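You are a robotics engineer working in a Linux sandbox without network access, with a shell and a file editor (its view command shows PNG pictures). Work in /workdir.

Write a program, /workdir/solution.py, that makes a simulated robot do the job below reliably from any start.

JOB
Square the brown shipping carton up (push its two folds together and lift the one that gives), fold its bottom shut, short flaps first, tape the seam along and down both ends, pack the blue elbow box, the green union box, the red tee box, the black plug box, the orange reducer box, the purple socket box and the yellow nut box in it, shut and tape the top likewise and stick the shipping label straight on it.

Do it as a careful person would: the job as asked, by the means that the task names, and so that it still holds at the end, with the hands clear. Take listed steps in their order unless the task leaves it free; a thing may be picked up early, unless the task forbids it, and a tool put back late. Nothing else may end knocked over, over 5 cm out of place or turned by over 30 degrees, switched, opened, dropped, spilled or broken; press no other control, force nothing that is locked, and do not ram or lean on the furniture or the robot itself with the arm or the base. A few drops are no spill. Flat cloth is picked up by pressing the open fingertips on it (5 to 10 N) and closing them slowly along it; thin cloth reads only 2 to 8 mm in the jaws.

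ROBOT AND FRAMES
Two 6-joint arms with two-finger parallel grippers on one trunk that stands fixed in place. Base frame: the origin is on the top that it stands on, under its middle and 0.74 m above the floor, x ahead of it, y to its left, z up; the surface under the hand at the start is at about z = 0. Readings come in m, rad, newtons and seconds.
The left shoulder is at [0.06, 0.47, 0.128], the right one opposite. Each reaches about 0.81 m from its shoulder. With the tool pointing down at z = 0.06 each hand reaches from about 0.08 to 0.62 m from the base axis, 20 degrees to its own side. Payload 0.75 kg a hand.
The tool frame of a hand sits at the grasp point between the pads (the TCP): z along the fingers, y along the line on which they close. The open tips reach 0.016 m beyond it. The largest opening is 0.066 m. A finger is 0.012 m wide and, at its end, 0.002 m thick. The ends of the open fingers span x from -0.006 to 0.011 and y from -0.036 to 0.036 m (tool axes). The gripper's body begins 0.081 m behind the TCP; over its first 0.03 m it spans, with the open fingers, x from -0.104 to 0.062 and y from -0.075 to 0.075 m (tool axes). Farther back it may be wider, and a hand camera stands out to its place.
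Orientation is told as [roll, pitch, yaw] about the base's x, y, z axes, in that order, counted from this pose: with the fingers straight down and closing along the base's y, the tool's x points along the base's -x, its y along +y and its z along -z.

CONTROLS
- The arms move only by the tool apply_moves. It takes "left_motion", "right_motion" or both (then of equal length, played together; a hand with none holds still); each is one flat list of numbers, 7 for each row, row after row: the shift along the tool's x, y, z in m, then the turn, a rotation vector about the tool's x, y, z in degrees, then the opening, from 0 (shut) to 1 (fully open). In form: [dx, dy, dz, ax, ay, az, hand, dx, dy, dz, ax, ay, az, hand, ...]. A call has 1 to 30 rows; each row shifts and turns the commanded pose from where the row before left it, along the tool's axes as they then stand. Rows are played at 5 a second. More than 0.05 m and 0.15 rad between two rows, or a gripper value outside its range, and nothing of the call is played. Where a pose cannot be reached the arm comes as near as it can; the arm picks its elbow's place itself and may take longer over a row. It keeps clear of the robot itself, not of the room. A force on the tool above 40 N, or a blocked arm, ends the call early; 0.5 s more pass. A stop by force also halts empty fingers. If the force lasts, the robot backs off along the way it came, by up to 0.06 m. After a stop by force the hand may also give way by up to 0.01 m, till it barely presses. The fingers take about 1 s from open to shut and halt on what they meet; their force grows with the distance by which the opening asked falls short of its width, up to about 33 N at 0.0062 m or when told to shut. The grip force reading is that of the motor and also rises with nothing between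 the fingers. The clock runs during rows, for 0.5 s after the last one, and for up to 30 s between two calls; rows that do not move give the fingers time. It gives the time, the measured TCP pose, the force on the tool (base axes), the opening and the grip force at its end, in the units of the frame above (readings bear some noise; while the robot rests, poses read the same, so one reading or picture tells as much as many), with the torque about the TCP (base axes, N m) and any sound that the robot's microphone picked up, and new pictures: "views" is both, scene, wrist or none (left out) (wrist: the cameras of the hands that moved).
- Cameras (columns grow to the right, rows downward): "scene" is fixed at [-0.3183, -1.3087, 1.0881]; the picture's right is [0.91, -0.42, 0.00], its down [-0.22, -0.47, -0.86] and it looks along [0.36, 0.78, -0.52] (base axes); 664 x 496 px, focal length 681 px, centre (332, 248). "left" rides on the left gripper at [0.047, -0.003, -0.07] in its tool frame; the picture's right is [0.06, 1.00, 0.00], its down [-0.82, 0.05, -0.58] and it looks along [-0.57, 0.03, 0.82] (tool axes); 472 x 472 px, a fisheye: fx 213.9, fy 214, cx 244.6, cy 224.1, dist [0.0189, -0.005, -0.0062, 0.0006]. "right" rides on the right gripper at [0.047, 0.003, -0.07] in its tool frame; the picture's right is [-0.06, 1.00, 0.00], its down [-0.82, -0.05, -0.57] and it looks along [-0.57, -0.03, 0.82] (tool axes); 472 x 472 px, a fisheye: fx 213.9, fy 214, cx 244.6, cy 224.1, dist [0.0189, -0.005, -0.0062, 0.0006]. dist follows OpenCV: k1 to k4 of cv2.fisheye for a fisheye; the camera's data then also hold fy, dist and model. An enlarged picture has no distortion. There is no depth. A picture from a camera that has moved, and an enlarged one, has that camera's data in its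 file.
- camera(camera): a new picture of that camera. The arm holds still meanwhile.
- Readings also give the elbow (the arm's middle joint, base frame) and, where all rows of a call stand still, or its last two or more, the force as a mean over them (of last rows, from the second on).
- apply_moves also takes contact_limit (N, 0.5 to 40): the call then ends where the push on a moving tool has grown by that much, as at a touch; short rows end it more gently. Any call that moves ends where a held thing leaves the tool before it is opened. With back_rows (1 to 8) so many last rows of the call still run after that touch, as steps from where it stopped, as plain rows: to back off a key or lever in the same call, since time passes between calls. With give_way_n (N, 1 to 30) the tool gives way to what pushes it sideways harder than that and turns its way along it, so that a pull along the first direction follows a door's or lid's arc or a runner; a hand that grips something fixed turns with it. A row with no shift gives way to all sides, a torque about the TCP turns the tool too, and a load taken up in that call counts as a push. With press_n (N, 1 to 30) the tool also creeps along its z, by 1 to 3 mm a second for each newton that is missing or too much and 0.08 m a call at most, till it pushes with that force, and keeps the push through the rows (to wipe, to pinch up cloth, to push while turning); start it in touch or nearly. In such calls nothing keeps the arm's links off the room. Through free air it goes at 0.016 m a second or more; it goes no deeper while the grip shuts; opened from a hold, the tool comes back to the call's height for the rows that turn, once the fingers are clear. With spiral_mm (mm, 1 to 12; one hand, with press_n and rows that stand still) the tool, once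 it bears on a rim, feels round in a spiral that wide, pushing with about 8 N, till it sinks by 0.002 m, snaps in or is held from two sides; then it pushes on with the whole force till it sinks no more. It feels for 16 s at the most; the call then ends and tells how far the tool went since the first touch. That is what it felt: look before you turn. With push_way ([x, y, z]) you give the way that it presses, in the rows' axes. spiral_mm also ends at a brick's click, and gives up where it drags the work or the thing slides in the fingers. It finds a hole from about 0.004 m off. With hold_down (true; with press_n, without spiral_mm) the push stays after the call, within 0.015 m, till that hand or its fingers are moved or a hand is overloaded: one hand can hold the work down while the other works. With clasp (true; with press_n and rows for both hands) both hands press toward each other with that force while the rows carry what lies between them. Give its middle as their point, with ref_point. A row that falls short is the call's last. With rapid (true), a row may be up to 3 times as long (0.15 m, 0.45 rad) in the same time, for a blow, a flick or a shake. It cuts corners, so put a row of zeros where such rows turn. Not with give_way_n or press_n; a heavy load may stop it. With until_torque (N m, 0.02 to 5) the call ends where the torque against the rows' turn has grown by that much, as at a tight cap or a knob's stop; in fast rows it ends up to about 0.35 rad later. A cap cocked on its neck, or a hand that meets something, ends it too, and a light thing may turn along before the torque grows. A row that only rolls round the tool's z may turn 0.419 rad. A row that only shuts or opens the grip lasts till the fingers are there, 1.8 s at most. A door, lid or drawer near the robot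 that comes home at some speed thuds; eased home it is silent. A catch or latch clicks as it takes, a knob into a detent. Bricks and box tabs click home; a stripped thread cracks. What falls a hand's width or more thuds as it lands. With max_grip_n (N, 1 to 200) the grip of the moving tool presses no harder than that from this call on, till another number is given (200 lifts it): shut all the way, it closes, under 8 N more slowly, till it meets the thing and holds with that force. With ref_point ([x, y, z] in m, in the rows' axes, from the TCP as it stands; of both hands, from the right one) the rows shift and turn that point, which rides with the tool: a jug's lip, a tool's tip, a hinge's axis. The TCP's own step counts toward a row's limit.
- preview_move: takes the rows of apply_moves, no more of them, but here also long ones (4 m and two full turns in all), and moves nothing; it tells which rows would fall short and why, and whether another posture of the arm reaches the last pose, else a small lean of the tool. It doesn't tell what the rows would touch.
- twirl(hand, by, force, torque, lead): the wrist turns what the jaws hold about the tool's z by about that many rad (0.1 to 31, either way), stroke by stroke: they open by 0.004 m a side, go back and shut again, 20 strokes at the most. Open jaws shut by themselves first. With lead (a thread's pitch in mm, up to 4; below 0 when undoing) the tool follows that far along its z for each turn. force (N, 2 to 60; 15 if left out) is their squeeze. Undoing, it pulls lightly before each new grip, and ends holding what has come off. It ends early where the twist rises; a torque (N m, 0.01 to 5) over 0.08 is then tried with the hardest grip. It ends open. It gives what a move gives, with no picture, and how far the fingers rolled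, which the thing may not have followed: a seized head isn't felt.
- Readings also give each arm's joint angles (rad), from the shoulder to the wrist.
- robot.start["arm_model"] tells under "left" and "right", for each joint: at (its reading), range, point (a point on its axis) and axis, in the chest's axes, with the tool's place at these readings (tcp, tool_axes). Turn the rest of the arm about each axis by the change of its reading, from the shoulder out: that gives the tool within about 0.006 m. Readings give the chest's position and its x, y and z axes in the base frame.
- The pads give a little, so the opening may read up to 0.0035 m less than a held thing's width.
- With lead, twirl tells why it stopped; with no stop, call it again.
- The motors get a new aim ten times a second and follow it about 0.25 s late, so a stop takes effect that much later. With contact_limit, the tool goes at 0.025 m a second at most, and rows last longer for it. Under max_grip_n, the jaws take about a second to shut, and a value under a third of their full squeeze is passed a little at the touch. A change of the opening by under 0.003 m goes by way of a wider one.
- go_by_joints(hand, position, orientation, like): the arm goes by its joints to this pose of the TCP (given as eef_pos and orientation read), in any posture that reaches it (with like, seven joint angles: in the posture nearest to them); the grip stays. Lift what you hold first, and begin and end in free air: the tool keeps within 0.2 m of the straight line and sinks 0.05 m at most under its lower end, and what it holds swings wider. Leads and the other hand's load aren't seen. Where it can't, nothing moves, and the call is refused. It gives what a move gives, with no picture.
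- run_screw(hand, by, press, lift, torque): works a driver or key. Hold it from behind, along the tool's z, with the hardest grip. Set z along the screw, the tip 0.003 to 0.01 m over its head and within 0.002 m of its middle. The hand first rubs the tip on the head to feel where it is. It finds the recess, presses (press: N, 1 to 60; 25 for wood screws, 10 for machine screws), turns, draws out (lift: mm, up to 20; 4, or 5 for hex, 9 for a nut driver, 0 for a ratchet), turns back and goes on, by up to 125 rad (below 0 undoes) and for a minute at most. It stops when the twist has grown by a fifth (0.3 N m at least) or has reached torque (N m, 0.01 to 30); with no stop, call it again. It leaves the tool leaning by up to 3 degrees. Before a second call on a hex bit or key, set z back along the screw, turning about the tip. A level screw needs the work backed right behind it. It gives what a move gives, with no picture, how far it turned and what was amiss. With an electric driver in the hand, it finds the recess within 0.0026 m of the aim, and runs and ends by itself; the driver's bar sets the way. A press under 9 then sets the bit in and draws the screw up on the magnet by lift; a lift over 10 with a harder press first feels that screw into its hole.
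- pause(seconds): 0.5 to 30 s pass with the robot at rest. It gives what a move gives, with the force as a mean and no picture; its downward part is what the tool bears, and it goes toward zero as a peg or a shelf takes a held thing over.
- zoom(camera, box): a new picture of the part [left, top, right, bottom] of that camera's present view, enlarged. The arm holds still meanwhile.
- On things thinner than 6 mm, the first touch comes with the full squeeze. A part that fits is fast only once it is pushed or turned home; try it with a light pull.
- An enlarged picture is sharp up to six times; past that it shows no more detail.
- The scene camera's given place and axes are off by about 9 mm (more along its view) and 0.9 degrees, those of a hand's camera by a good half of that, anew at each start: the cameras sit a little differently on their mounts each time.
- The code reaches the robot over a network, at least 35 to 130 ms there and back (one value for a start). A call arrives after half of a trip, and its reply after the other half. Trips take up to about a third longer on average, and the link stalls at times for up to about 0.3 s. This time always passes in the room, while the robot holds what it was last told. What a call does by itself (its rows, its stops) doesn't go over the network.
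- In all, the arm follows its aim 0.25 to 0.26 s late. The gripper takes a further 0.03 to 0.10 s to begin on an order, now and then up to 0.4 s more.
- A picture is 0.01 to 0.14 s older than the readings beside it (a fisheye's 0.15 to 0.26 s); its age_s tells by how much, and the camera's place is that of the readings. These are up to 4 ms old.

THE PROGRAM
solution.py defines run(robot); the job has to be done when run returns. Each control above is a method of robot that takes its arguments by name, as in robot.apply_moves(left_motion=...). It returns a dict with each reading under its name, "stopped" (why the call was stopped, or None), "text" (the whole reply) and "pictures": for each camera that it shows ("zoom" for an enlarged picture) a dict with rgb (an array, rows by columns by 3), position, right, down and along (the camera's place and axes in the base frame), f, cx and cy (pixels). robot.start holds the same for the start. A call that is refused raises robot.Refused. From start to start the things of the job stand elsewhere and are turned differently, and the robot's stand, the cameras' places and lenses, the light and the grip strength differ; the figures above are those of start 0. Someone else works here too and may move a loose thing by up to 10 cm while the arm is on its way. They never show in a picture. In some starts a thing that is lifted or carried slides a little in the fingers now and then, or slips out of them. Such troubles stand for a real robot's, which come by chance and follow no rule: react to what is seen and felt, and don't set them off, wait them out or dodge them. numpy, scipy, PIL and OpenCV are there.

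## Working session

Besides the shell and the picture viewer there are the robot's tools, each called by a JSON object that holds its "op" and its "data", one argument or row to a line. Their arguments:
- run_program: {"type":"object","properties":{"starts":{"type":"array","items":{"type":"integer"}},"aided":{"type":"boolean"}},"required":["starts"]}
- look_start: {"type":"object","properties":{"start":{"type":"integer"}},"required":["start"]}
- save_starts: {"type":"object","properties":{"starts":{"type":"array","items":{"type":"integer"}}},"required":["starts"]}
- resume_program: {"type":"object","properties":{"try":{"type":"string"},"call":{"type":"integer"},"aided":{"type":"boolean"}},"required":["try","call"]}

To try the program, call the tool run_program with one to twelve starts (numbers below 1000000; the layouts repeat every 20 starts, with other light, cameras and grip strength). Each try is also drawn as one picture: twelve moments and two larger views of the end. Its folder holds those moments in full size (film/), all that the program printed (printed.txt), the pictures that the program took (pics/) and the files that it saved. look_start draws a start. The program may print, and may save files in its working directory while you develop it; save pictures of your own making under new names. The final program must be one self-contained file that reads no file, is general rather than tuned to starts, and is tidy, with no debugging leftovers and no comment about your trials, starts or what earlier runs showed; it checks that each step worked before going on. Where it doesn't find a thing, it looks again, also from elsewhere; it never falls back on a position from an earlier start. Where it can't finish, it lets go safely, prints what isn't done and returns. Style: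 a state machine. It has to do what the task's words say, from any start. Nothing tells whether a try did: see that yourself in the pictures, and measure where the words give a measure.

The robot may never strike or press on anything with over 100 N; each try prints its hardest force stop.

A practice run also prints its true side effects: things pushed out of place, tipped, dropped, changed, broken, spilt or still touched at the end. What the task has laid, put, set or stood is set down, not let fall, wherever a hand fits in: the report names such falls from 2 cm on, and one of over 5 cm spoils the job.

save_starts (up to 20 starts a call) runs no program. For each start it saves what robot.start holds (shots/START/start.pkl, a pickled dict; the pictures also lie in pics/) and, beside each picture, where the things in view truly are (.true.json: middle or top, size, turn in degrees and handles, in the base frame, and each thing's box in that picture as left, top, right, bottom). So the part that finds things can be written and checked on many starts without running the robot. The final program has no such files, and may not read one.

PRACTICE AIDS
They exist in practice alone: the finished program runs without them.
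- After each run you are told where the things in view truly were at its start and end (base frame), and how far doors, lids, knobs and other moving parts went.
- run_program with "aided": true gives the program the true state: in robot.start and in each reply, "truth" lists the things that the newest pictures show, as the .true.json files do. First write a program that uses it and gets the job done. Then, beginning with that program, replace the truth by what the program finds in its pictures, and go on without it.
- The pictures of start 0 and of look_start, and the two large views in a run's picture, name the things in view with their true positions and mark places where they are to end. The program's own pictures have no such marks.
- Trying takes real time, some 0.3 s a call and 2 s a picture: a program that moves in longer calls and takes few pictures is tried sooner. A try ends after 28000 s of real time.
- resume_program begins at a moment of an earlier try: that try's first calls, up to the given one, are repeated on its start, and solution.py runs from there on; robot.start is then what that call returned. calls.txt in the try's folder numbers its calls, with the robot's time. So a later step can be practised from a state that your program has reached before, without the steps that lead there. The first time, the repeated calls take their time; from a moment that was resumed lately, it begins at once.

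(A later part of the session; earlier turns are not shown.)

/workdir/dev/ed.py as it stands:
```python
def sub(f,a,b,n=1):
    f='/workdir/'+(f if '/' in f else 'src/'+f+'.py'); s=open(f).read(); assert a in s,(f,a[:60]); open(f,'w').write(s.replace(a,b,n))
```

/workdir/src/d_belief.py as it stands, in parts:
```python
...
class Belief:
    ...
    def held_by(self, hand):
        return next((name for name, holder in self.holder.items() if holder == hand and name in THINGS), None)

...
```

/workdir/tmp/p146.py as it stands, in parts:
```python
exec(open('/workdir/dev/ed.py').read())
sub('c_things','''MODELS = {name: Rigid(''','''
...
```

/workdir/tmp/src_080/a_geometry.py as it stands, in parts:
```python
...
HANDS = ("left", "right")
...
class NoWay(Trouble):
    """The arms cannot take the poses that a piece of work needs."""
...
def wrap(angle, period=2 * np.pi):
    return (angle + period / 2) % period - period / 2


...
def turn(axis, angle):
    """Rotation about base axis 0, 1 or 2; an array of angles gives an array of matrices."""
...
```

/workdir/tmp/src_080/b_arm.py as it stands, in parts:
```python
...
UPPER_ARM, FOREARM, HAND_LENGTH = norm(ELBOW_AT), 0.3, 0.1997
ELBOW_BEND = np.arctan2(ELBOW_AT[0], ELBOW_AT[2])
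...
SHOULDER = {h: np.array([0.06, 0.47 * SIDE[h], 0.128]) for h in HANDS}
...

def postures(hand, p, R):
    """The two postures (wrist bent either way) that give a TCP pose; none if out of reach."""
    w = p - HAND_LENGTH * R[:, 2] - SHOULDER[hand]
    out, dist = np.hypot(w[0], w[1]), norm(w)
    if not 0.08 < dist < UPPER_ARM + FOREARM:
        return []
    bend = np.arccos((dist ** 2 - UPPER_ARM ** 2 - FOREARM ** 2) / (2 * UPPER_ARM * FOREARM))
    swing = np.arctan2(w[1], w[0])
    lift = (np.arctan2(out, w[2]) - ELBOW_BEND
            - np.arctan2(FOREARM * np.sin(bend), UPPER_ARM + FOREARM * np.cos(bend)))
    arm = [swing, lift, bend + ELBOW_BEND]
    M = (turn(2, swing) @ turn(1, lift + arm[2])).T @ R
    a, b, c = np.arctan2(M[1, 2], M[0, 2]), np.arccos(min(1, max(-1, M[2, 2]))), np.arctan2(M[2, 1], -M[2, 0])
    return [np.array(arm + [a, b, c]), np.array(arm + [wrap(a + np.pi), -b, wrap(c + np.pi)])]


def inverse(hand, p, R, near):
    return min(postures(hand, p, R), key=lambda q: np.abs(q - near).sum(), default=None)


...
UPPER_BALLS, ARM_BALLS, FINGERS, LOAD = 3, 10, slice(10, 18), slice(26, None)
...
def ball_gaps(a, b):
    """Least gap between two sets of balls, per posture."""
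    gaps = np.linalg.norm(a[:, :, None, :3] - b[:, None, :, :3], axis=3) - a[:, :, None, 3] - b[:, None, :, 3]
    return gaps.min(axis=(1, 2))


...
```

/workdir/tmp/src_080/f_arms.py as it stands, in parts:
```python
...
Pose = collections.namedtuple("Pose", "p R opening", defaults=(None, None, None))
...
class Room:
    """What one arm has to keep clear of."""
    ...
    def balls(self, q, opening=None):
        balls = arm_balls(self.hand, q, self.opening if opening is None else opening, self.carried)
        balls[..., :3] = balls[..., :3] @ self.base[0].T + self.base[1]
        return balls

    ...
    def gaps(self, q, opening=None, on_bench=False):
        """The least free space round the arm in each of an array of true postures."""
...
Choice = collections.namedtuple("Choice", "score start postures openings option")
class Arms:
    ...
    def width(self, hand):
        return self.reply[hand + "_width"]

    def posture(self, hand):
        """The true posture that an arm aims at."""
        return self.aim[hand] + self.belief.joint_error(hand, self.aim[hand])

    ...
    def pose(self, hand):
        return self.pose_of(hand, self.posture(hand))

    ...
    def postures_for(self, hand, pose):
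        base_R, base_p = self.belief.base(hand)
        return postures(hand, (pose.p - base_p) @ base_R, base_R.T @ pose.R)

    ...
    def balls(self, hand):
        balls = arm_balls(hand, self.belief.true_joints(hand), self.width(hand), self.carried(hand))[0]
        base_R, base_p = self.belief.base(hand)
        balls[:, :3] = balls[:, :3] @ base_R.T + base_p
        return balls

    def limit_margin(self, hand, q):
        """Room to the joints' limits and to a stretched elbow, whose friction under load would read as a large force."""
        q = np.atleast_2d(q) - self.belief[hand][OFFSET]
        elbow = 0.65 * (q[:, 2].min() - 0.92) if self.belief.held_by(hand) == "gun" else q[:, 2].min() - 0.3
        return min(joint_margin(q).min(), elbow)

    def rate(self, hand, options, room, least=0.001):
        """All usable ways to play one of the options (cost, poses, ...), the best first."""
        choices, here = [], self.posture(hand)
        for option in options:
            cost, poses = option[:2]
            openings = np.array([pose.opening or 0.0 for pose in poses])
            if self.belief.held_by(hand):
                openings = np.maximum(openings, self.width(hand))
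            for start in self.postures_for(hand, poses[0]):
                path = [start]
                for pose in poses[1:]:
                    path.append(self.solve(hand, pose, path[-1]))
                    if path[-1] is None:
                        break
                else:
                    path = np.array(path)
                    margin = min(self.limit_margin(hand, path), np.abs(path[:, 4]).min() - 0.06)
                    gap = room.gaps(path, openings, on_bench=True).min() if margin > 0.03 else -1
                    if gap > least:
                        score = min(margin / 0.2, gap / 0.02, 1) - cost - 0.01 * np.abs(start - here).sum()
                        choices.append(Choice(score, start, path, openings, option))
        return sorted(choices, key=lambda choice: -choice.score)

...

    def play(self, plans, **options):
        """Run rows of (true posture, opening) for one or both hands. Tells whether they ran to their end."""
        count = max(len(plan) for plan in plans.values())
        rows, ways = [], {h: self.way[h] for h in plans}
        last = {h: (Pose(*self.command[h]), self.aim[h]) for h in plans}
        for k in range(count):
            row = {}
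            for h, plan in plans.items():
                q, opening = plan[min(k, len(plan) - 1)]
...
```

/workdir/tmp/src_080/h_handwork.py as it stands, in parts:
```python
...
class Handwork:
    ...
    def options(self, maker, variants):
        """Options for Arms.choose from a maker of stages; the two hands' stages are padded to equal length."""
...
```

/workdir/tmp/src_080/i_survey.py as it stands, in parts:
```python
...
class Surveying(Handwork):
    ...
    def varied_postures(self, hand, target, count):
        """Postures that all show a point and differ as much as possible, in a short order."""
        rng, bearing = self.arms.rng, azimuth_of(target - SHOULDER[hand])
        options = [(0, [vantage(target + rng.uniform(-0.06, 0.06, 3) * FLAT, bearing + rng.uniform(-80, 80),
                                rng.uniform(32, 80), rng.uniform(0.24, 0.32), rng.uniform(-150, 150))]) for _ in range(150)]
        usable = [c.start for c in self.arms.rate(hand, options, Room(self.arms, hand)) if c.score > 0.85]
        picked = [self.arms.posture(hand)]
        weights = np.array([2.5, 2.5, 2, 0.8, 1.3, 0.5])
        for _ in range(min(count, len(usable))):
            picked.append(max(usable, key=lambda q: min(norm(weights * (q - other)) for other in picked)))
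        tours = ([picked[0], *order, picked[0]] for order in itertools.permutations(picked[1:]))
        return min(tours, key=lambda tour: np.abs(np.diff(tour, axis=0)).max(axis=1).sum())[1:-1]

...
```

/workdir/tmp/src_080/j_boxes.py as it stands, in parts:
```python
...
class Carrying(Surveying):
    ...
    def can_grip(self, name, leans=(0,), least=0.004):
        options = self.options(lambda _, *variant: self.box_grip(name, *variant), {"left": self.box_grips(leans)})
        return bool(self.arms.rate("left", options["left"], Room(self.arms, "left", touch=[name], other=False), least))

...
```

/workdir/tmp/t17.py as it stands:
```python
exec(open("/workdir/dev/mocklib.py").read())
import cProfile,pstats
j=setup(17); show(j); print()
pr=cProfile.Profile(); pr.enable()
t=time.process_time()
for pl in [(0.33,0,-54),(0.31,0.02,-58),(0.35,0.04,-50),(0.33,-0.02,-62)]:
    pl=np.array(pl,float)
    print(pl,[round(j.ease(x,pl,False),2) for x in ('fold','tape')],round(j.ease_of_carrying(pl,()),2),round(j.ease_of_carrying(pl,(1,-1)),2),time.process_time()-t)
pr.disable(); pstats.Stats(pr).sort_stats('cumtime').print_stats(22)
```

```bash
cd /workdir; grep -h "place\|TROUBLE" tmp/mock/start{17,16,15,1,3}/log.txt | cut -c1-200; cat src/m_tape.py
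```

```text
#4 t5    place ('fold', 'tape') [  0.31   0.   -46.  ] [0.93, 0.97] 7.0s
#4 t3    place ('fold', 'tape') [  0.31   0.04 -46.  ] [0.77, 0.23] 100.7s
#79 t174 TROUBLE follow:323 < run:27 < script_run:136 < stand_up:234 < do_stand_up:40 :: the left arm cannot follow the path
#106 t262    place ('tape',) [  0.35   0.04 -38.  ] [0.96] 2.0s
#148 t386    place ('fold', 'tape') [  0.33   0.04 -42.  ] [0.81, 0.9] 116.0s
#316 t820 TROUBLE choose:250 < prepare:154 < stick_label:71 < do_stick_label:114 :: the right arm has no way to do this
#317 t822 TROUBLE choose:250 < prepare:154 < stick_label:71 < do_stick_label:114 :: the right arm has no way to do this
#318 t824 TROUBLE choose:250 < prepare:154 < stick_label:71 < do_stick_label:114 :: the right arm has no way to do this
#319 t824 TROUBLE choose:250 < prepare:154 < stick_label:71 < do_stick_label:114 :: the right arm has no way to do this
#320 t826 TROUBLE choose:250 < prepare:154 < stick_label:71 < do_stick_label:114 :: the right arm has no way to do this
#4 t5    place ('fold', 'tape') [  0.31  -0.04 -54.  ] [0.81, 0.97] 3.7s
#120 t345    place ('fold', 'tape') [  0.31  -0.04 -62.  ] [0.64, 0.73] 127.6s
#4 t5    place ('fold', 'tape') [  0.31  -0.04 -54.  ] [0.81, 0.97] 3.8s
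#155 t395    place ('fold', 'tape') [  0.31  -0.04 -62.  ] [0.64, 0.87] 114.8s
#4 t5    place ('fold', 'tape') [  0.31  -0.04 -54.  ] [0.79, 0.97] 4.3s
#141 t391    place ('fold', 'tape') [  0.33  -0.06 -66.  ] [0.81, 0.85] 58.6s
# ---------------------------------------------------------------- taping

GUN_GRIP, GUN_OPENING, HANDLE = np.array([-0.053, -0.017, 0]), 0.046, 0.024
GUN_IN_HAND = turn(1, 25 * DEG) @ FINGERS_DOWN @ HALF_ROLL
GUN_HELD = as_state(-GUN_IN_HAND.T @ GUN_GRIP, GUN_IN_HAND.T)
GUN_UPRIGHT = np.column_stack([-Z, X, -Y])
GUN_CORNERS = np.vstack([solid.corners + place for solid, place in zip(MODELS["gun"].solids, MODELS["gun"].places)])
GUN_WAYS = [(abs(turned) / 60 + abs(swivel) / 400, turned, swivel, toward) for turned in (0, 4, -4, 8, -8, 13, -13, 18, -18)
            for swivel, toward in ((0, -90), (0, 90), (-60, -30), (-80, 0), (65, 20))]


def gun_rising(p, G, swivel, toward):
    """Poses of the gun from lying flat to hanging free. Lifted flat it would twist in the pads,
    so it is swivelled to suit the wrist and tipped over while the bench still bears it."""
    swivelled = turn(2, swivel * DEG) @ G
    axis = cross(Z, heading(azimuth_of(swivelled[:, 0]) + toward))
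    axes = [turn(2, share * swivel * DEG) @ G for share in (0, 0.33, 0.66, 1)]
    axes += [rot(axis * angle * DEG) @ swivelled for angle in (16, 32, 48, 64)]
    poses = [(p * FLAT + (0.002 - (GUN_CORNERS @ R.T)[:, 2].min()) * Z, R) for R in axes]
    return poses + [(poses[-1][0] + 0.06 * Z, axes[-1])]


class Taping(Folding):
    def gun_grip(self, hand, turned, swivel, toward):
        """Take the lying gun by its handle. Fingers that come askew keep off the roll and first squeeze the gun straight."""
        p, G = self.belief.pose("gun")
        shy = 0.0005 * max(0, -turned) * X
        first, G = p + G @ (GUN_GRIP - shy), turn(2, turned * DEG) @ G
        point, R = first + G @ shy, G @ GUN_IN_HAND
        return {"hover": [Pose(first - 0.1 * R[:, 2], R, GUN_OPENING)],
                "down": [Pose(first - back * R[:, 2], R, GUN_OPENING) for back in (0.04, 0)],
                "straighten": [Pose(first, R, 0.0)] * 2 + [Pose(first, R, 0.034)] * 2 + [Pose(point, R, 0.034)],
                "lift": [Pose(p + G @ GUN_GRIP, G @ GUN_IN_HAND, 0.0)
                         for p, G in gun_rising(point - G @ GUN_GRIP, G, swivel, toward)]}

    def pick_gun(self):
        arms, belief = self.arms, self.belief
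        self.inspect("gun", ["right"])
        options = self.options(self.gun_grip, {"right": GUN_WAYS})["right"]
        with belief.supposing():
            belief["gun"][:], belief.holder["gun"] = GUN_HELD, "right"
            choices = arms.rate("right", options, Room(arms, "right", other=False), least=0.006)
        script = self.prepare("gun", self.gun_grip, {"right": [(-choice.score, *choice.option[2]) for choice in choices[:4]]})
        if "gun" not in self.dropped and (self.gun_home is None or norm(belief.pose("gun")[0] - self.gun_left_at) > 0.025):
            self.gun_home = belief.pose("gun")
            self.gun_left_at = self.gun_home[0]
        script.run("down", step=0.015, slack=0.009)
        if script.variants["right"][0] < 0:
            script.run("straighten")
        arms.grip(right=0.0)
        if not HANDLE - 0.006 < arms.width("right") < HANDLE + 0.005:
            arms.grip(right=GUN_OPENING)
            belief.loosen("gun", JUST_FOUND)
            raise Trouble("the gun's handle was missed")
        arms.hold("gun", "right", np.zeros(6))
        belief.set("gun", GUN_HELD, [0.003, 0.0005, 0.002, 0.004, 0.01, 0.01])
        script.run("lift", step=0.012)

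    def doubt_gun(self, angle):
        """The gun can pivot between the pads."""
        state = self.belief["gun"]
        self.belief.loosen("gun", [0.002, 0, 0.002])
        self.belief.stretch("gun", np.r_[cross(Y, state[:3]), 0, 0, 1] * angle * DEG)

    def gun_return(self, hand, turned, swivel, toward):
        """The way back down. A gun that has pivoted is set on its nose, and the bench turns it straight."""
        p, G = self.gun_home[0], turn(2, turned * DEG) @ self.gun_home[1]
        if toward is None:
            nose = ROLLER - GUN_WIDTH / 2 * Z
            down = [Pose(p + G @ (nose + turn(1, droop * DEG) @ (GUN_GRIP - nose)) + 0.002 * Z, G @ GUN_IN_HAND, 0.0)
                    for droop in (75, 60, 45, 30, 15, 0)]
            hover = down[0]._replace(p=down[0].p + 0.05 * Z)
        else:
            hover, *down = [self.holding("gun", *pose) for pose in gun_rising(p, G, swivel, toward)[::-1]]
        opened = down[-1]._replace(opening=GUN_OPENING)
        return {"hover": [hover], "down": down[:1] * (8 - len(down)) + down, "open": [opened] * 2,
                "leave": [opened._replace(p=opened.p - 0.1 * opened.R[:, 2])]}

    def put_gun_back(self):
        belief = self.belief
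        self.doubt_gun(6)
        ways = GUN_WAYS + [(1 + abs(turned) / 60, turned, 0, None) for turned in (0, 8, -8, 18, -18)]
        script = self.prepare("gun", self.gun_return, {"right": ways})
        script.run("down", step=0.012)
        belief.let_go("gun", JUST_FOUND)
        belief.set("gun", as_state(self.gun_home[0], turn(2, script.variants["right"][0] * DEG) @ self.gun_home[1]), JUST_FOUND)
        script.run("open", "leave", step=0.02)
        if not self.glance("gun", ["right"]).confirms("gun"):
            self.inspect("gun", ["right"])
        self.gun_left_at = belief.pose("gun")[0]
        self.dropped.discard("gun")

    def gun_stroke(self, twist):
        """The roller runs up the far end, along the seam and down the near end. It hops the edges, on which it would
        catch. Against the ends the gun gives in the fingers, so there the hand is twisted further to press it on."""
        site = self.site("left")

        def at(s, z, tilt=0, twist=0, w=0.0):
            G = site.R @ turn(1, -tilt * DEG) @ GUN_UPRIGHT
            pose = self.holding("gun", site.top(s, w, ROLLER_RADIUS + 0.001 + z) - G @ ROLLER, G)
            return pose._replace(R=rot(site.R[:, 1] * twist * DEG) @ pose.R)

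        def on_seam(s, tilt=0):
            return at(s, -0.01, tilt, w=-0.006)

        return {"hover": [at(0.17, 0.06)], "hold": [], "lower": [at(0.15, 0, 4), at(0.141, -0.052, 8)],
                "touch": [at(0.12, -0.052, 8)], "stick": [at(0.12, -0.052, 8, twist)],
                "climb": [at(0.12, -0.048, 8, twist + 3), at(0.12, -0.011, 8, twist + 3), at(0.114, 0.014, 3)],
                "edge": [at(0.096, 0.015), on_seam(0.093), on_seam(0.075)], "aside": [],
                "along": [on_seam(-0.08)], "anchor": [], "over": [on_seam(-0.105, 12), on_seam(-0.12, 18)],
                "tilt": [at(-0.132, -0.008, 26), at(-0.146, -0.008, 36)],
                "meet": [at(-0.14, -0.011, 52), at(-0.122, -0.014, 52)],
                "down": [at(-0.122, -0.014, 52, -twist - 4), at(-0.122, -0.046, 52, -twist - 4)],
                "off": [at(-0.134, -0.03, 52, -twist / 2)],
                "tear": [at(-0.15, 0.04, 25), at(-0.11, 0.08, 6)], "leave": [at(-0.06, 0.09)]}

    def steadying(self, flip, azimuth, aside, pitch):
        """The left hand first holds the flaps shut, and then the carton down."""
        site = self.site("left")
        first = np.clip(self.folds()[0].min(), 42, 90)

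        def across(fold, lift=0.0):
            inward, up = swung(fold, 0.055, 0.003)
            return tip_pose(site.by_long(HALF, up + lift + 0.005, 0), site.axes(azimuth, 60, 180 * flip),
                            min(FULL_OPENING, 2 * (HALF - inward) - 0.003))

        def beside(z, out=0.0):
            return tip_pose(site.top(0.02, 0.058 + out, z), site.axes(aside, pitch, 180 * flip), 0.0)

        return {"hover": [across(first, 0.05)],
                "hold": [across(first, 0.01), across(first), across((first + 90) / 2), across(90), across(90, -0.012)],
                "aside": [across(90, 0.02), across(90, 0.06), beside(0.06, 0.025)],
                "anchor": [beside(0.02), beside(-0.013)], "leave": [beside(0.06, 0.025)]}

    def stroking(self, hand, *variant):
        return self.gun_stroke(*variant) if hand == "right" else self.steadying(*variant)

    STROKES = {"right": [(0, 14)],
               "left": [(abs(azimuth) / 150 + abs(aside + 50) / 150 + (pitch - 45) / 150, flip, azimuth, aside, pitch)
                        for flip in (0, 1) for azimuth in (0, -12) for aside in (-50, -65, -35) for pitch in (45, 57)]}

    def tape(self):
        """One strip. The sound of the unwinding tape tells that it has taken."""
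        arms = self.arms
        self.doubt_gun(8)
        script = self.prepare("carton", self.stroking, self.STROKES, UPPER_FLAPS)
        if "gun" in self.eyes.unsure:
            raise Trouble("the gun does not sit in the fingers as it should")
        self.expect_flaps(90, 90, 89, doubt=1, shift=0.006)
        script.run("hold", step=0.01, slack=0.02)
        script.run("lower", step=0.02, slack=0.015)
        arms.heard = ""
        script.run("touch", step=0.008)
        for twist in range(6, 27, 4):
            script.stages["right"] = self.gun_stroke(twist)
            script.run("stick")
            if "rip" in arms.heard:
                break
        else:
            script.run("touch", "lower", "hover", step=0.016)
            raise Trouble("the tape did not take on the far end")
        script.run("climb", "edge", step=0.008)
        self.eyes.sealed, self.eyes.doubts = True, []
        script.run("aside", step=0.02)
        script.run("along", "anchor", "over", "tilt", step=0.008)
        for more in (0, 5, 10):
            script.stages["right"] = self.gun_stroke(twist + more)
            arms.heard = ""
            script.run("meet", "down", "off", step=0.008)
            if "rip" in arms.heard:
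                break
        script.run("tear", "leave", step=0.016)

    def tape_cover(self, views):
        """The shares of the seam, and of a tail down either end, on which the pictures show tape."""
        site, covers = self.site("left"), []
        lines = [(Z, [site.top(s, 0) for s in np.linspace(-0.1, 0.1, 21)])]
        lines += [(end * site.R[:, 0], [site.top(end * (END + CARD / 2), 0, -z) for z in np.linspace(0.012, 0.038, 7)])
                  for end in (1, -1)]
        for normal, line in lines:
            points = np.array(line)[:, None] + np.array([-0.04, -0.011, 0.011, 0.04])[:, None] * site.R[:, 1]
            taped = np.zeros(len(line), bool)
            for view in views:
                pixels = view.pixels(points)
                rgb = view.sample(pixels)
                seen = (view.shows(pixels) & (unit(view.p - points) @ normal > 0.25) & (robot_likeness(rgb) < 0.5)).all(axis=1)
                tint = np.log(rgb[..., 0] + 0.02) - np.log(rgb[..., 2] + 0.02)
                taped |= seen & (np.abs(tint[:, [1, 2]] - tint[:, [0, 3]]).min(axis=1) > 0.17)
            covers.append(taped.mean())
        return covers

    def tape_holds(self):
        """Look at the carton from both ends: does tape run all along the seam and down the ends?"""
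        options = {}
        for h in HANDS:
            site = self.site(h)
            options[h] = [(abs(aside) / 120 + abs(pitch - 45) / 80 + abs(distance - 0.22) * 4,
                           [vantage(site.top(-END, 0), azimuth_of(site.R[:, 0]) + aside, pitch, distance)])
                          for aside in (0, 20, -20, 40, -40) for pitch in (45, 35, 55) for distance in (0.22, 0.17)]
        self.go(self.arms.choose(options, other=False))
        views = [self.eyes.look(h) for h in HANDS] + [self.eyes.close_up(self.belief.pose("carton")[0], 0.24)]
        if not self.eyes.study(views).confirms("carton"):
            self.eyes.sealed = False
            raise Trouble("the carton is not as expected")
        return min(self.tape_cover(views)) > 0.84
```

```bash
cd /workdir; sed -n 30,45p src/i_survey.py; sed -n 50,60p src/j_boxes.py; cat > tmp/p147.py <<'E'
exec(open('/workdir/dev/ed.py').read())
s=open('/workdir/src/b_arm.py').read()
a=s.index('def postures(hand'); b=s.index('def inverse(')
s=s[:a]+'''def postures(hand, p, R):
    """The two postures (wrist bent either way) that give a TCP pose, or each of an array of poses; none if out of reach."""
    x, y, z = (p - HAND_LENGTH * R[..., 2] - SHOULDER[hand]).T
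    out = np.hypot(x, y)
    dist = np.hypot(out, z)
    if not 0.08 < dist.min() <= dist.max() < UPPER_ARM + FOREARM:
        return []
    bend = np.arccos((dist ** 2 - UPPER_ARM ** 2 - FOREARM ** 2) / (2 * UPPER_ARM * FOREARM))
    lift = np.arctan2(out, z) - ELBOW_BEND - np.arctan2(FOREARM * np.sin(bend), UPPER_ARM + FOREARM * np.cos(bend))
    arm = [np.arctan2(y, x), lift, bend + ELBOW_BEND]
    M = (turn(1, -lift - arm[2]) @ turn(2, -arm[0]) @ R).T
    a, b, c = np.arctan2(M[2, 1], M[2, 0]), np.arccos(np.clip(M[2, 2], -1, 1)), np.arctan2(M[1, 2], -M[0, 2])
    return [np.array(arm + [a, b, c]).T, np.array(arm + [wrap(a + np.pi), -b, wrap(c + np.pi)]).T]


'''+s[b:]
open('/workdir/src/b_arm.py','w').write(s)
s=open('/workdir/src/f_arms.py').read()
a=s.index('    def rate(self'); b=s.index('    def play(self')
s=s[:a]+'''    def rate(self, hand, options, room, count, least=0.001):
        """So many of the best usable ways to play one of the options (cost, poses, ...), the best first."""
        hopes, choices, here = [], [], self.posture(hand)
        for option in options:
            cost, poses = option[:2]
            for path in self.postures_for(hand, Pose(np.array([pose.p for pose in poses]), np.array([pose.R for pose in poses]))):
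                margin = min(self.limit_margin(hand, path), np.abs(path[:, 4]).min() - 0.06)
                if margin > 0.03 and np.abs(np.diff(path, axis=0)).max(initial=0) < 1.6:
                    hopes.append((min(margin / 0.2, 1), cost + 0.01 * np.abs(path[0] - here).sum(), path, option))
        for ease, cost, path, option in sorted(hopes, key=lambda hope: hope[1] - hope[0]):
            if len(choices) >= count and choices[count - 1].score >= ease - cost:
                break
            openings = np.array([pose.opening or 0.0 for pose in option[1]])
            if self.belief.held_by(hand):
                openings = np.maximum(openings, self.width(hand))
            gap = room.gaps(path, openings, on_bench=True).min()
            if gap > least:
                choices.append(Choice(min(ease, gap / 0.02) - cost, path[0], path, openings, option))
                choices.sort(key=lambda choice: -choice.score)
        return choices[:count]

    def choose(self, options, ignore=(), touch=(), other=True):
        """The best choice for each hand that has options; two hands' poses are paired off and must stay apart."""
        def rank(pair):
            scores = [choice.score for choice, _ in pair]
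            return min(scores) + 0.3 * max(scores)

        alone, choices, solid = len(options) == 1, {}, slice(LOAD.start if "label" in self.belief.holder else None)
        for h in sorted(options, reverse=True):
            room = Room(self, h, ignore, touch, other=other and alone)
            choices[h] = [(choice, room.balls(choice.postures, choice.openings)[:, solid])
                          for choice in self.rate(h, options[h], room, 1 if alone else 10)]
            if not choices[h]:
                raise NoWay(f"the {h} arm has no way to do this")
            if alone:
                return {h: choices[h][0][0]}
        best = -np.inf, None
        for pair in sorted(itertools.product(*(choices[h] for h in HANDS)), key=rank, reverse=True):
            gap = ball_gaps(*(balls for _, balls in pair)).min() if rank(pair) + 0.6 > best[0] else 0
            if gap > 0:
                best = max(best, (rank(pair) + 0.6 * min(1, gap / 0.015), pair), key=lambda scored: scored[0])
        if best[1] is None:
            raise NoWay("the arms have no way to do this together")
        return {h: choice for h, (choice, _) in zip(HANDS, best[1])}

'''+s[b:]
open('/workdir/src/f_arms.py','w').write(s)
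sub('m_tape','Room(arms, "right", other=False), least=0.006)','Room(arms, "right", other=False), 4, least=0.006)')
sub('m_tape','for choice in choices[:4]]','for choice in choices]')
sub('j_boxes','other=False), least))','other=False), 1, least))')
sub('i_survey','Room(self.arms, hand)) if c.score','Room(self.arms, hand), 2 * len(options)) if c.score')
E
python3 tmp/p147.py; python3 tmp/t17.py | cut -c1-170
```

```text
                for row, shown in zip(bright, view.shows(pixels))]
        feet = np.array([across[end[0]] for end in ends if len(end)])
        if len(feet) >= 6 and (np.abs(feet - np.median(feet)) < 0.008).sum() >= 6:
            self.arms.walls[1] = np.median(feet) - 0.002

    def varied_postures(self, hand, target, count):
        """Postures that all show a point and differ as much as possible, in a short order."""
        rng, bearing = self.arms.rng, azimuth_of(target - SHOULDER[hand])
        options = [(0, [vantage(target + rng.uniform(-0.06, 0.06, 3) * FLAT, bearing + rng.uniform(-80, 80),
                                rng.uniform(32, 80), rng.uniform(0.24, 0.32), rng.uniform(-150, 150))]) for _ in range(150)]
        usable = [c.start for c in self.arms.rate(hand, options, Room(self.arms, hand)) if c.score > 0.85]
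        picked = [self.arms.posture(hand)]
        weights = np.array([2.5, 2.5, 2, 0.8, 1.3, 0.5])
        for _ in range(min(count, len(usable))):
            picked.append(max(usable, key=lambda q: min(norm(weights * (q - other)) for other in picked)))
        tours = ([picked[0], *order, picked[0]] for order in itertools.permutations(picked[1:]))
                "lift": [Pose(point + 0.06 * Z, tool_R, 0.0)]}

    def box_grips(self, leans):
        return [(abs(lean) / 40 + 30 * (FULL_OPENING - opening), side, lean, opening)
                for side in (1, -1) for lean in leans for opening in (FULL_OPENING, 0.056)]

    def can_grip(self, name, leans=(0,), least=0.004):
        options = self.options(lambda _, *variant: self.box_grip(name, *variant), {"left": self.box_grips(leans)})
        return bool(self.arms.rate("left", options["left"], Room(self.arms, "left", touch=[name], other=False), least))

    def box_dragging(self, hand, name, shift, flip, azimuth, pitch):
carton [330   0 126] [-62.   0.   0.]; gun [ 400 -450   29] [-3.  0.  0.]; feeder [ 376 -241   36] [-89.   0.   0.]; leaflet [481  30   0] [ 0.  0. 30.]; walls [0.665 0.6

[  0.33   0.   -54.  ] [np.float64(0.96), np.float64(0.41)] 0.86 0.53 0.9806735240000001
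[  0.31   0.02 -58.  ] [np.float64(0.96), -1] 0.79 0.7 2.006229262
[  0.35   0.04 -50.  ] [np.float64(0.46), -1] 0.86 0.58 3.0386139290000003
[  0.33  -0.02 -62.  ] [np.float64(0.96), -1] 0.87 0.32 4.011641258999999
         1834759 function calls (1832755 primitive calls) in 4.013 seconds

   Ordered by: cumulative time
   List reduced from 238 to 22 due to restriction <22>

   ncalls  tottime  percall  cumtime  percall filename:lineno(function)
       24    0.009    0.000    4.007    0.167 /workdir/src/h_handwork.py:135(score)
        8    0.000    0.000    3.132    0.391 /workdir/src/n_turning.py:79(ease_of_carrying)
3891/1899    0.001    0.000    3.131    0.002 {built-in method builtins.max}
       20    0.000    0.000    3.130    0.157 /workdir/src/n_turning.py:86(<genexpr>)
       24    0.007    0.000    2.661    0.111 /workdir/src/h_handwork.py:120(options)
      672    0.041    0.000    2.356    0.004 /workdir/src/n_turning.py:9(clasping)
    13664    0.159    0.000    2.282    0.000 /workdir/src/n_turning.py:15(at)
    16352    0.173    0.000    1.370    0.000 /workdir/src/l_flaps.py:37(axes)
       24    0.004    0.000    1.337    0.056 /workdir/src/f_arms.py:241(choose)
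       45    0.037    0.001    1.165    0.026 /workdir/src/f_arms.py:220(rate)
        8    0.000    0.000    0.880    0.110 /workdir/src/n_turning.py:64(ease)
      541    0.114    0.000    0.878    0.002 /workdir/src/f_arms.py:64(gaps)
     4480    0.019    0.000    0.768    0.000 /workdir/src/n_turning.py:20(toward)
    16352    0.096    0.000    0.738    0.000 /workdir/src/a_geometry.py:89(frame)
    71943    0.434    0.000    0.619    0.000 /workdir/src/a_geometry.py:74(turn)
    53530    0.495    0.000    0.495    0.000 {method 'reduce' of 'numpy.ufunc' objects}
    32749    0.126    0.000    0.422    0.000 /workdir/src/a_geometry.py:57(unit)
     1082    0.029    0.000    0.408    0.000 /workdir/src/a_geometry.py:106(distance_outside)
    14889    0.021    0.000    0.406    0.000 /workdir/src/a_geometry.py:66(rot)
    14889    0.380    0.000    0.380    0.000 {Rodrigues}
      925    0.018    0.000    0.339    0.000 /workdir/src/f_arms.py:52(balls)
```

```bash
cd /workdir; cat src/d_belief.py src/c_things.py
```

```text
# ---------------------------------------------------------------- estimate

OFFSET, FLEX, DRIFT, BASE, MOUNT = (slice(6 * i, 6 * i + 6) for i in range(5))
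ARM_SPREAD = np.r_[np.array([1, 1, 1, 2.5, 2, 2]) * DEG, 0, 0.002, 0.003, 0.01, 0.01, 0.01,
                   np.array([0.08, 0.08, 0.1, 0.15, 0.15, 0.15]) * DEG,
                   [0.5 * DEG] * 3, [0.004] * 3, [0.4 * DEG] * 3, [0.0035] * 3]
CAMERA_AT = {h: np.array([0.047, -0.003 * SIDE[h], -0.0695]) for h in HANDS}
CAMERA_AXES = {h: frame([-0.574, 0.0344 * SIDE[h], 0.818], [-0.819, 0.049 * SIDE[h], -0.575]) for h in HANDS}


def twists(axes, points):
    """Columns (spin, shift at the origin) for turning about each axis through its point."""
    return np.vstack([np.transpose(axes), np.cross(points, axes).T])


def free_twists(R, p):
    """Columns for turning about, and then shifting along, the axes R at the point p."""
    return np.hstack([twists(R.T, np.tile(p, (3, 1))), np.vstack([np.zeros((3, 3)), R])])


class Belief:
    """One Gaussian over the things' states, the arms' reading errors and the cameras' mounts."""

    def __init__(self):
        self.mean, self.cov, self.slot = np.zeros(0), np.zeros((0, 0)), {}
        self.holder = {}
        self.load = {h: 0.0 for h in HANDS}
        self.read = {h: np.zeros(6) for h in HANDS}
        self.absent = set()
        for name in THINGS:
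            size = {"carton": LOWER + 4, "label": 5 + Label.STRIPS}.get(name, 6)
            self.set(name, np.zeros(size), np.zeros(size))
        self.absent = set(THINGS)
        for h in HANDS:
            self.set(h, np.zeros(len(ARM_SPREAD)), ARM_SPREAD)
            self.set(h + " fingers", [FULL_OPENING], [0.0003])
            self.holder[h + " fingers"] = h
        self.set("scene", np.zeros(6), [0.8 * DEG] * 3 + [0.009] * 3)

    def __getitem__(self, name):
        return self.mean[self.slot[name]]

    def __contains__(self, name):
        return name in self.slot and name not in self.absent

    def things(self):
        return [name for name in self.slot if name in MODELS and name not in self.absent]

    def set(self, name, values, spread, first=0):
        """Start a state (or its entries from first on) afresh."""
        if name not in self.slot:
            self.slot[name] = slice(len(self.mean), len(self.mean) + len(values))
            self.mean, self.cov = np.pad(self.mean, (0, len(values))), np.pad(self.cov, (0, len(values)))
        self.absent.discard(name)
        i = self.slot[name].start + first + np.arange(len(values))
        self.mean[i] = values
        self.cov[i, :] = self.cov[:, i] = 0
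        self.cov[i, i] = np.square(spread)

    def loosen(self, name, spread, first=0):
        i = self.slot[name].start + first + np.arange(len(spread))
        self.cov[i, i] += np.square(spread)

    def stretch(self, name, direction):
        """Allow for one more unknown change, which moves the first entries of a state together."""
        i = self.slot[name].start + np.arange(len(direction))
        self.cov[np.ix_(i, i)] += np.outer(direction, direction)

    def tie(self, name, eye, twists):
        """A thing found on the bench in one picture is off by as much as that picture's camera."""
        p, i = self[name][:3], self.slot[name].start + np.arange(4)
        shift, sight = np.cross(twists[:3].T, p).T + twists[3:], p - eye
        G = np.vstack([shift - np.outer(sight / min(sight[2], -0.3 * norm(sight)), shift[2]), twists[2]]) * [[1], [1], [0], [1]]
        shared = G @ self.cov
        self.cov[i, :] += shared
        self.cov[:, i] += shared.T
        self.cov[np.ix_(i, i)] += shared @ G.T

    def take_up(self, name, hand, spread):
        """From now on a thing's state is told in a hand's tool frame."""
        (p, R), (tool_p, tool_R) = self.pose(name), self.tool(hand)
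        self.set(name, as_state((p - tool_p) @ tool_R, tool_R.T @ R), spread)
        self.holder[name], self.load[hand] = hand, MASS.get(name, 0.0)

    def let_go(self, name, spread):
        self.set(name, as_state(*self.pose(name)), spread)
        self.load[self.holder.pop(name)] = 0.0

    def held_by(self, hand):
        return next((name for name, holder in self.holder.items() if holder == hand and name in THINGS), None)

    def spread(self, name):
        return np.sqrt(np.diag(self.cov)[self.slot[name]])

    def note_posture(self, hand, q):
        """The part of an arm's error that no model explains fades as its joints travel."""
        keep = np.exp(-np.abs(q - self.read[hand]).sum() / 1.5)
        i = np.arange(len(self.mean))[self.slot[hand]][DRIFT]
        self.mean[i] *= keep
        self.cov[i, :] *= keep
        self.cov[:, i] *= keep
        self.cov[i, i] += (1 - keep ** 2) * ARM_SPREAD[DRIFT] ** 2
        self.read[hand] = q

    def joint_error(self, hand, q):
        """True minus read joint angles."""
        e = self[hand]
        return e[OFFSET] + e[FLEX] * gravity_torques(hand, q, self.load[hand]) + e[DRIFT]

    def base(self, hand):
        """Turn and shift that take the arm's nominal place to its true one."""
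        e = self[hand][BASE]
        R = rot(e[:3])
        return R, SHOULDER[hand] + e[3:] - R @ SHOULDER[hand]

    def true_joints(self, hand):
        return self.read[hand] + self.joint_error(hand, self.read[hand])

    def tool(self, hand):
        """The true pose of a TCP."""
        p, R = forward(hand, self.true_joints(hand))
        base_R, base_p = self.base(hand)
        return base_R @ p + base_p, base_R @ R

    def tool_twists(self, hand):
        """How the true tool moves with every entry of the estimate."""
        elbow, wrist, _, frames = links(hand, self.true_joints(hand))
        joints = twists([F[:, k] for F, k in zip(frames, JOINT_AXES)], [SHOULDER[hand]] * 2 + [elbow] + [wrist] * 3)
        J = np.zeros((6, len(self.mean)))
        own = J[:, self.slot[hand]]
        own[:, OFFSET] = own[:, DRIFT] = joints
        own[:, FLEX] = joints * gravity_torques(hand, self.read[hand], self.load[hand])
        own[:, BASE] = free_twists(np.eye(3), SHOULDER[hand])
        return J

    def parts(self, name, state=None):
        """Axes and centres of a thing's solids in the base frame."""
        axes, centres = MODELS[name].place(self[name] if state is None else state)
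        if name in self.holder:
            p, R = self.tool(self.holder[name])
            return R @ axes, p + centres @ R.T
        return axes, centres

    def pose(self, name):
        p, R = self[name][:3].copy(), attitude(self[name])
        if name in self.holder:
            tool_p, tool_R = self.tool(self.holder[name])
            return tool_p + tool_R @ p, tool_R @ R
        return p, R

    def solids(self, names):
        return [part for name in names for part in zip(MODELS[name].solids, *self.parts(name))]

    @contextlib.contextmanager
    def supposing(self):
        """Whatever is changed within is taken back afterwards."""
        before, kept = self.snapshot(), (dict(self.holder), dict(self.load), set(self.absent))
        try:
            yield
        finally:
            self.restore(before)
            self.holder, self.load, self.absent = kept

    def snapshot(self):
        return self.mean.copy(), self.cov.copy()

    def restore(self, snapshot):
        self.mean, self.cov = snapshot[0].copy(), snapshot[1].copy()


# ---------------------------------------------------------------- models of the things

class Solid:
    """A convex body between a lower and an upper outline, both counter-clockwise about its z."""

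    def __init__(self, low, high, colour):
        low, high = np.array(low, float), np.array(high, float)
        k = len(low)
        i = np.arange(k)
        following = (i + 1) % k
        self.normals = np.vstack([unit(np.cross(low[following] - low, high - low)), -Z, Z])
        self.offsets = (self.normals * np.vstack([low, low[0], high[0]])).sum(axis=1)
        self.corners = np.vstack([low, high])
        self.starts = np.vstack([low, low, high])
        self.ends = np.vstack([high, low[following], high[following]])
        self.faces = np.column_stack([np.r_[i, i, i], np.r_[(i - 1) % k, np.full(k, k), np.full(k, k + 1)]])
        self.drawn = np.ones(3 * k, bool)
        self.half = np.abs(self.corners).max(axis=0)
        self.colour = colour

    def hit(self, origin, rays):
        """How far each ray runs before it enters the solid (inf if it misses), and through which face."""
        slope = rays @ self.normals.T
        slope[np.abs(slope) < 1e-9] = 1e-9
        t = (self.offsets - self.normals @ origin) / slope
        entering = np.where(slope < 0, t, -np.inf)
        face = entering.argmax(axis=1)
        enter = entering[np.arange(len(rays)), face]
        leave = np.where(slope > 0, t, np.inf).min(axis=1)
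        return np.where((enter < leave) & (enter > 0), enter, np.inf), face


def rectangle(x0, x1, y0, y1, z):
    return [(x0, y0, z), (x1, y0, z), (x1, y1, z), (x0, y1, z)]


def cuboid(x, y, z, colour, drawn=True):
    solid = Solid(*(rectangle(-x / 2, x / 2, -y / 2, y / 2, level) for level in (-z / 2, z / 2)), colour)
    solid.drawn[:] = drawn
    return solid


def cylinder(radius, length, colour, sides=20):
    ring = radius * turn(2, np.arange(sides) * 2 * np.pi / sides)[:, :, 0]
    return Solid(ring - length / 2 * Z, ring + length / 2 * Z, colour)


def attitude(state):
    """Axes of a state that begins x, y, z, yaw, roll, pitch."""
    return turn(2, state[3]) @ turn(1, state[5]) @ turn(0, state[4])


def as_state(p, R):
    return np.r_[p, np.arctan2(R[1, 0], R[0, 0]), np.arctan2(R[2, 1], R[2, 2]), -np.arcsin(np.clip(R[2, 0], -1, 1))]


class Rigid:
    """Solids fixed to one another; the state is x, y, z, yaw, roll, pitch."""

    def __init__(self, *parts):
        self.solids = [solid for solid, _ in parts]
        self.places = np.array([place for _, place in parts], float)

    def place(self, state):
        R = attitude(state)
        return np.repeat(R[None], len(self.solids), axis=0), state[:3] + self.places @ R.T


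LENGTH, WIDTH, CARD, FLAP = 0.22, 0.15, 0.004, 0.075
LONG_HINGE, SHORT_HINGE = 0.0507, 0.047
SKEW, UPPER, LOWER = 6, 7, 11
FRONT, RIGHT, BACK, LEFT = range(4)
ON_FLAPS, ON_BOTTOM, CARTON_FLOOR = LONG_HINGE + FLAP, LONG_HINGE + CARD / 2, 2 * CARD


class Carton:
    """Four hinged walls and eight flaps.

    The state goes on with the angle between the front and the end walls, and the folds of the
    upper and the lower flaps (inward is positive) in the order front, right, back, left.
    The carton's x runs along the seam and its z toward the upper flaps.
    """

    def __init__(self):
        self.hinges = np.array([LONG_HINGE, SHORT_HINGE] * 2)
        walls = [cuboid(span, CARD, 2 * h, "card") for span, h in zip([LENGTH, WIDTH] * 2, self.hinges)]
        flaps = [cuboid(span, CARD, FLAP, "card") for span in [LENGTH, WIDTH - 0.006] * 2]
        self.solids = walls + flaps + flaps

    @staticmethod
    def folds(skew):
        across = WIDTH / 2 * np.array([np.cos(skew), np.sin(skew), 0])
        return np.array([i * LENGTH / 2 * X + j * across for i, j in ((-1, -1), (1, -1), (1, 1), (-1, 1))])

    def place(self, state):
        folds = self.folds(state[SKEW])
        following = folds[[1, 2, 3, 0]]
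        along = unit(following - folds)
        inward = np.column_stack([-along[:, 1], along[:, 0], np.zeros(4)])
        middles = (folds + following) / 2 - CARD / 2 * inward
        axes, centres = [np.stack([along, inward, np.tile(Z, (4, 1))], axis=2)], [middles]
        for first, up in ((UPPER, 1), (LOWER, -1)):
            c, s = np.cos(state[first:first + 4, None]), np.sin(state[first:first + 4, None])
            outward = c * up * Z + s * inward
            axes.append(np.stack([up * along, c * inward - s * up * Z, outward], axis=2))
            centres.append(middles + up * self.hinges[:, None] * Z + FLAP / 2 * outward)
        R = attitude(state)
        return R @ np.concatenate(axes), state[:3] + np.concatenate(centres) @ R.T


class Fingers:
    """A hand's two fingers in its tool frame; the state is the opening."""

    def __init__(self):
        self.solids = []
        for side in (1, -1):
            root, middle, end = ((x0, x1, *sorted((-0.001 * side, y * side))) for x0, x1, y in
                                 ((-0.022, 0.03, 0.055), (-0.008, 0.016, 0.021), (-0.0005, 0.009, 0.001)))
            front = Solid(rectangle(*middle, -0.02), rectangle(*end, 0.02), "black")
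            rear = Solid(rectangle(*root, -0.025), rectangle(*middle, 0.025), "black")
            front.drawn[4:8] = rear.drawn[:] = False
            self.solids += [front, rear]

    @staticmethod
    def place(state):
        y = state[0] / 2 + 0.001
        return np.array([np.eye(3)] * 4), np.array([(0, s * y, TIP - back) for s in (1, -1) for back in (0.02, 0.065)])


BOXES = ("blue", "green", "red", "black", "orange", "purple", "yellow")
BOX_SIZE = np.array([0.06, 0.042, 0.036])
PRINT_AT = np.array([0, -0.006, 0.018])
FEEDER_SIZE, LABEL_ON_FEEDER = np.array([0.117, 0.1065, 0.073]), np.array([0, -0.026, 0.039])
LABEL_WIDTH, LABEL_LENGTH = 0.076, 0.114
ROLL, ROLLER = np.array([0.035, 0.0095, 0]), np.array([0.1415, -0.0495, 0])
ROLLER_RADIUS, GUN_WIDTH = 0.012, 0.058


class Label:
    """A chain of strips along its y, from the middle of the end that is gripped; the state goes on with the bends."""

    STRIPS = 4

    def __init__(self):
        self.solids = [cuboid(LABEL_WIDTH, LABEL_LENGTH / self.STRIPS, 0.001, "paper")] * self.STRIPS

    def place(self, state):
        axes = attitude(state) @ turn(0, -np.r_[0, np.cumsum(state[6:])])
        along = axes[:, :, 1] * LABEL_LENGTH / self.STRIPS
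        return axes, state[:3] + np.cumsum(along, axis=0) - along / 2


MODELS = {name: Rigid((cuboid(*BOX_SIZE, name), (0, 0, 0))) for name in BOXES}
MODELS["black"] = Rigid((cuboid(*BOX_SIZE, "black"), (0, 0, 0)), (cuboid(0.0526, 0.024, 0.0004, "print"), PRINT_AT))
MODELS["carton"] = Carton()
MODELS["left fingers"] = MODELS["right fingers"] = Fingers()
FEEDER_BODY, SHEET = (cuboid(*FEEDER_SIZE, "slate"), (0, 0.0043, 0)), cuboid(LABEL_WIDTH, LABEL_LENGTH, 0.001, "paper")
MODELS["feeder"], MODELS["bare feeder"] = Rigid(FEEDER_BODY, (SHEET, LABEL_ON_FEEDER)), Rigid(FEEDER_BODY)
MODELS["label"] = Label()
MODELS["leaflet"] = Rigid((cuboid(0.1, 0.42, 0.302, "", False), (0.05, 0, 0.156)),
                          (cuboid(0.001, 0.099, 0.067, "card"), (-0.001, -0.1025, 0.0505)),
                          (cuboid(0.001, 0.08, 0.045, "card", False), (-0.001, 0.1, 0.055)),
                          (cuboid(0.001, 0.05, 0.035, "card", False), (-0.001, 0.151, 0.224)))
MODELS["gun"] = Rigid((cuboid(0.131, 0.022, 0.032, "red"), (-0.088, -0.017, 0)),
                      (cylinder(0.053, 0.048, "tape"), ROLL),
                      (cylinder(0.037, 0.054, "red"), ROLL),
                      (cylinder(ROLLER_RADIUS + 0.001, 0.049, "tape", 12), ROLLER),
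                      (cylinder(ROLLER_RADIUS - 0.001, 0.052, "black", 12), ROLLER))

THINGS = ("carton", "gun", "feeder", "leaflet", *BOXES, "label", "bare feeder")
MASS = {"gun": 0.35, **dict.fromkeys(BOXES, 0.05)}
CARRIED_BALLS = {name: np.array([[-0.013, 0, 0, 0.029], [0.013, 0, 0, 0.029]]) for name in BOXES}
CARRIED_BALLS["label"] = np.array([[0, 0.03, 0.008, 0.04], [0, 0.08, -0.006, 0.045]])
CARRIED_BALLS["gun"] = np.array([[-0.138, -0.017, 0, 0.02], [-0.1, -0.017, 0, 0.02],
                                 *([*(ROLL + 0.024 * heading(azimuth)), 0.038] for azimuth in range(0, 360, 72)),
                                 [0.1, -0.025, 0, 0.028], *([*ROLLER[:2], z, 0.013] for z in (-0.016, 0.016))])


def fixture(centre, size, lean=0.0):
    return cuboid(*size, ""), turn(1, lean), np.array(centre, float)


POLE = [fixture((-0.082, 0, 0.36), (0.042, 0.042, 0.68), -0.273), fixture((0, 0, 0.045), (0.09, 0.09, 0.09))]
ARM_BASE = {h: [fixture(SHOULDER[h] - 0.043 * Z, (0.1, 0.1, 0.17)), fixture(SHOULDER[h] - 0.11 * Z, (0.19, 0.19, 0.036)),
                fixture(SHOULDER[h] - [0.14, 0, 0.088], (0.14, 0.11, 0.08))] for h in HANDS}
FIXTURES = POLE + ARM_BASE["left"] + ARM_BASE["right"]
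```

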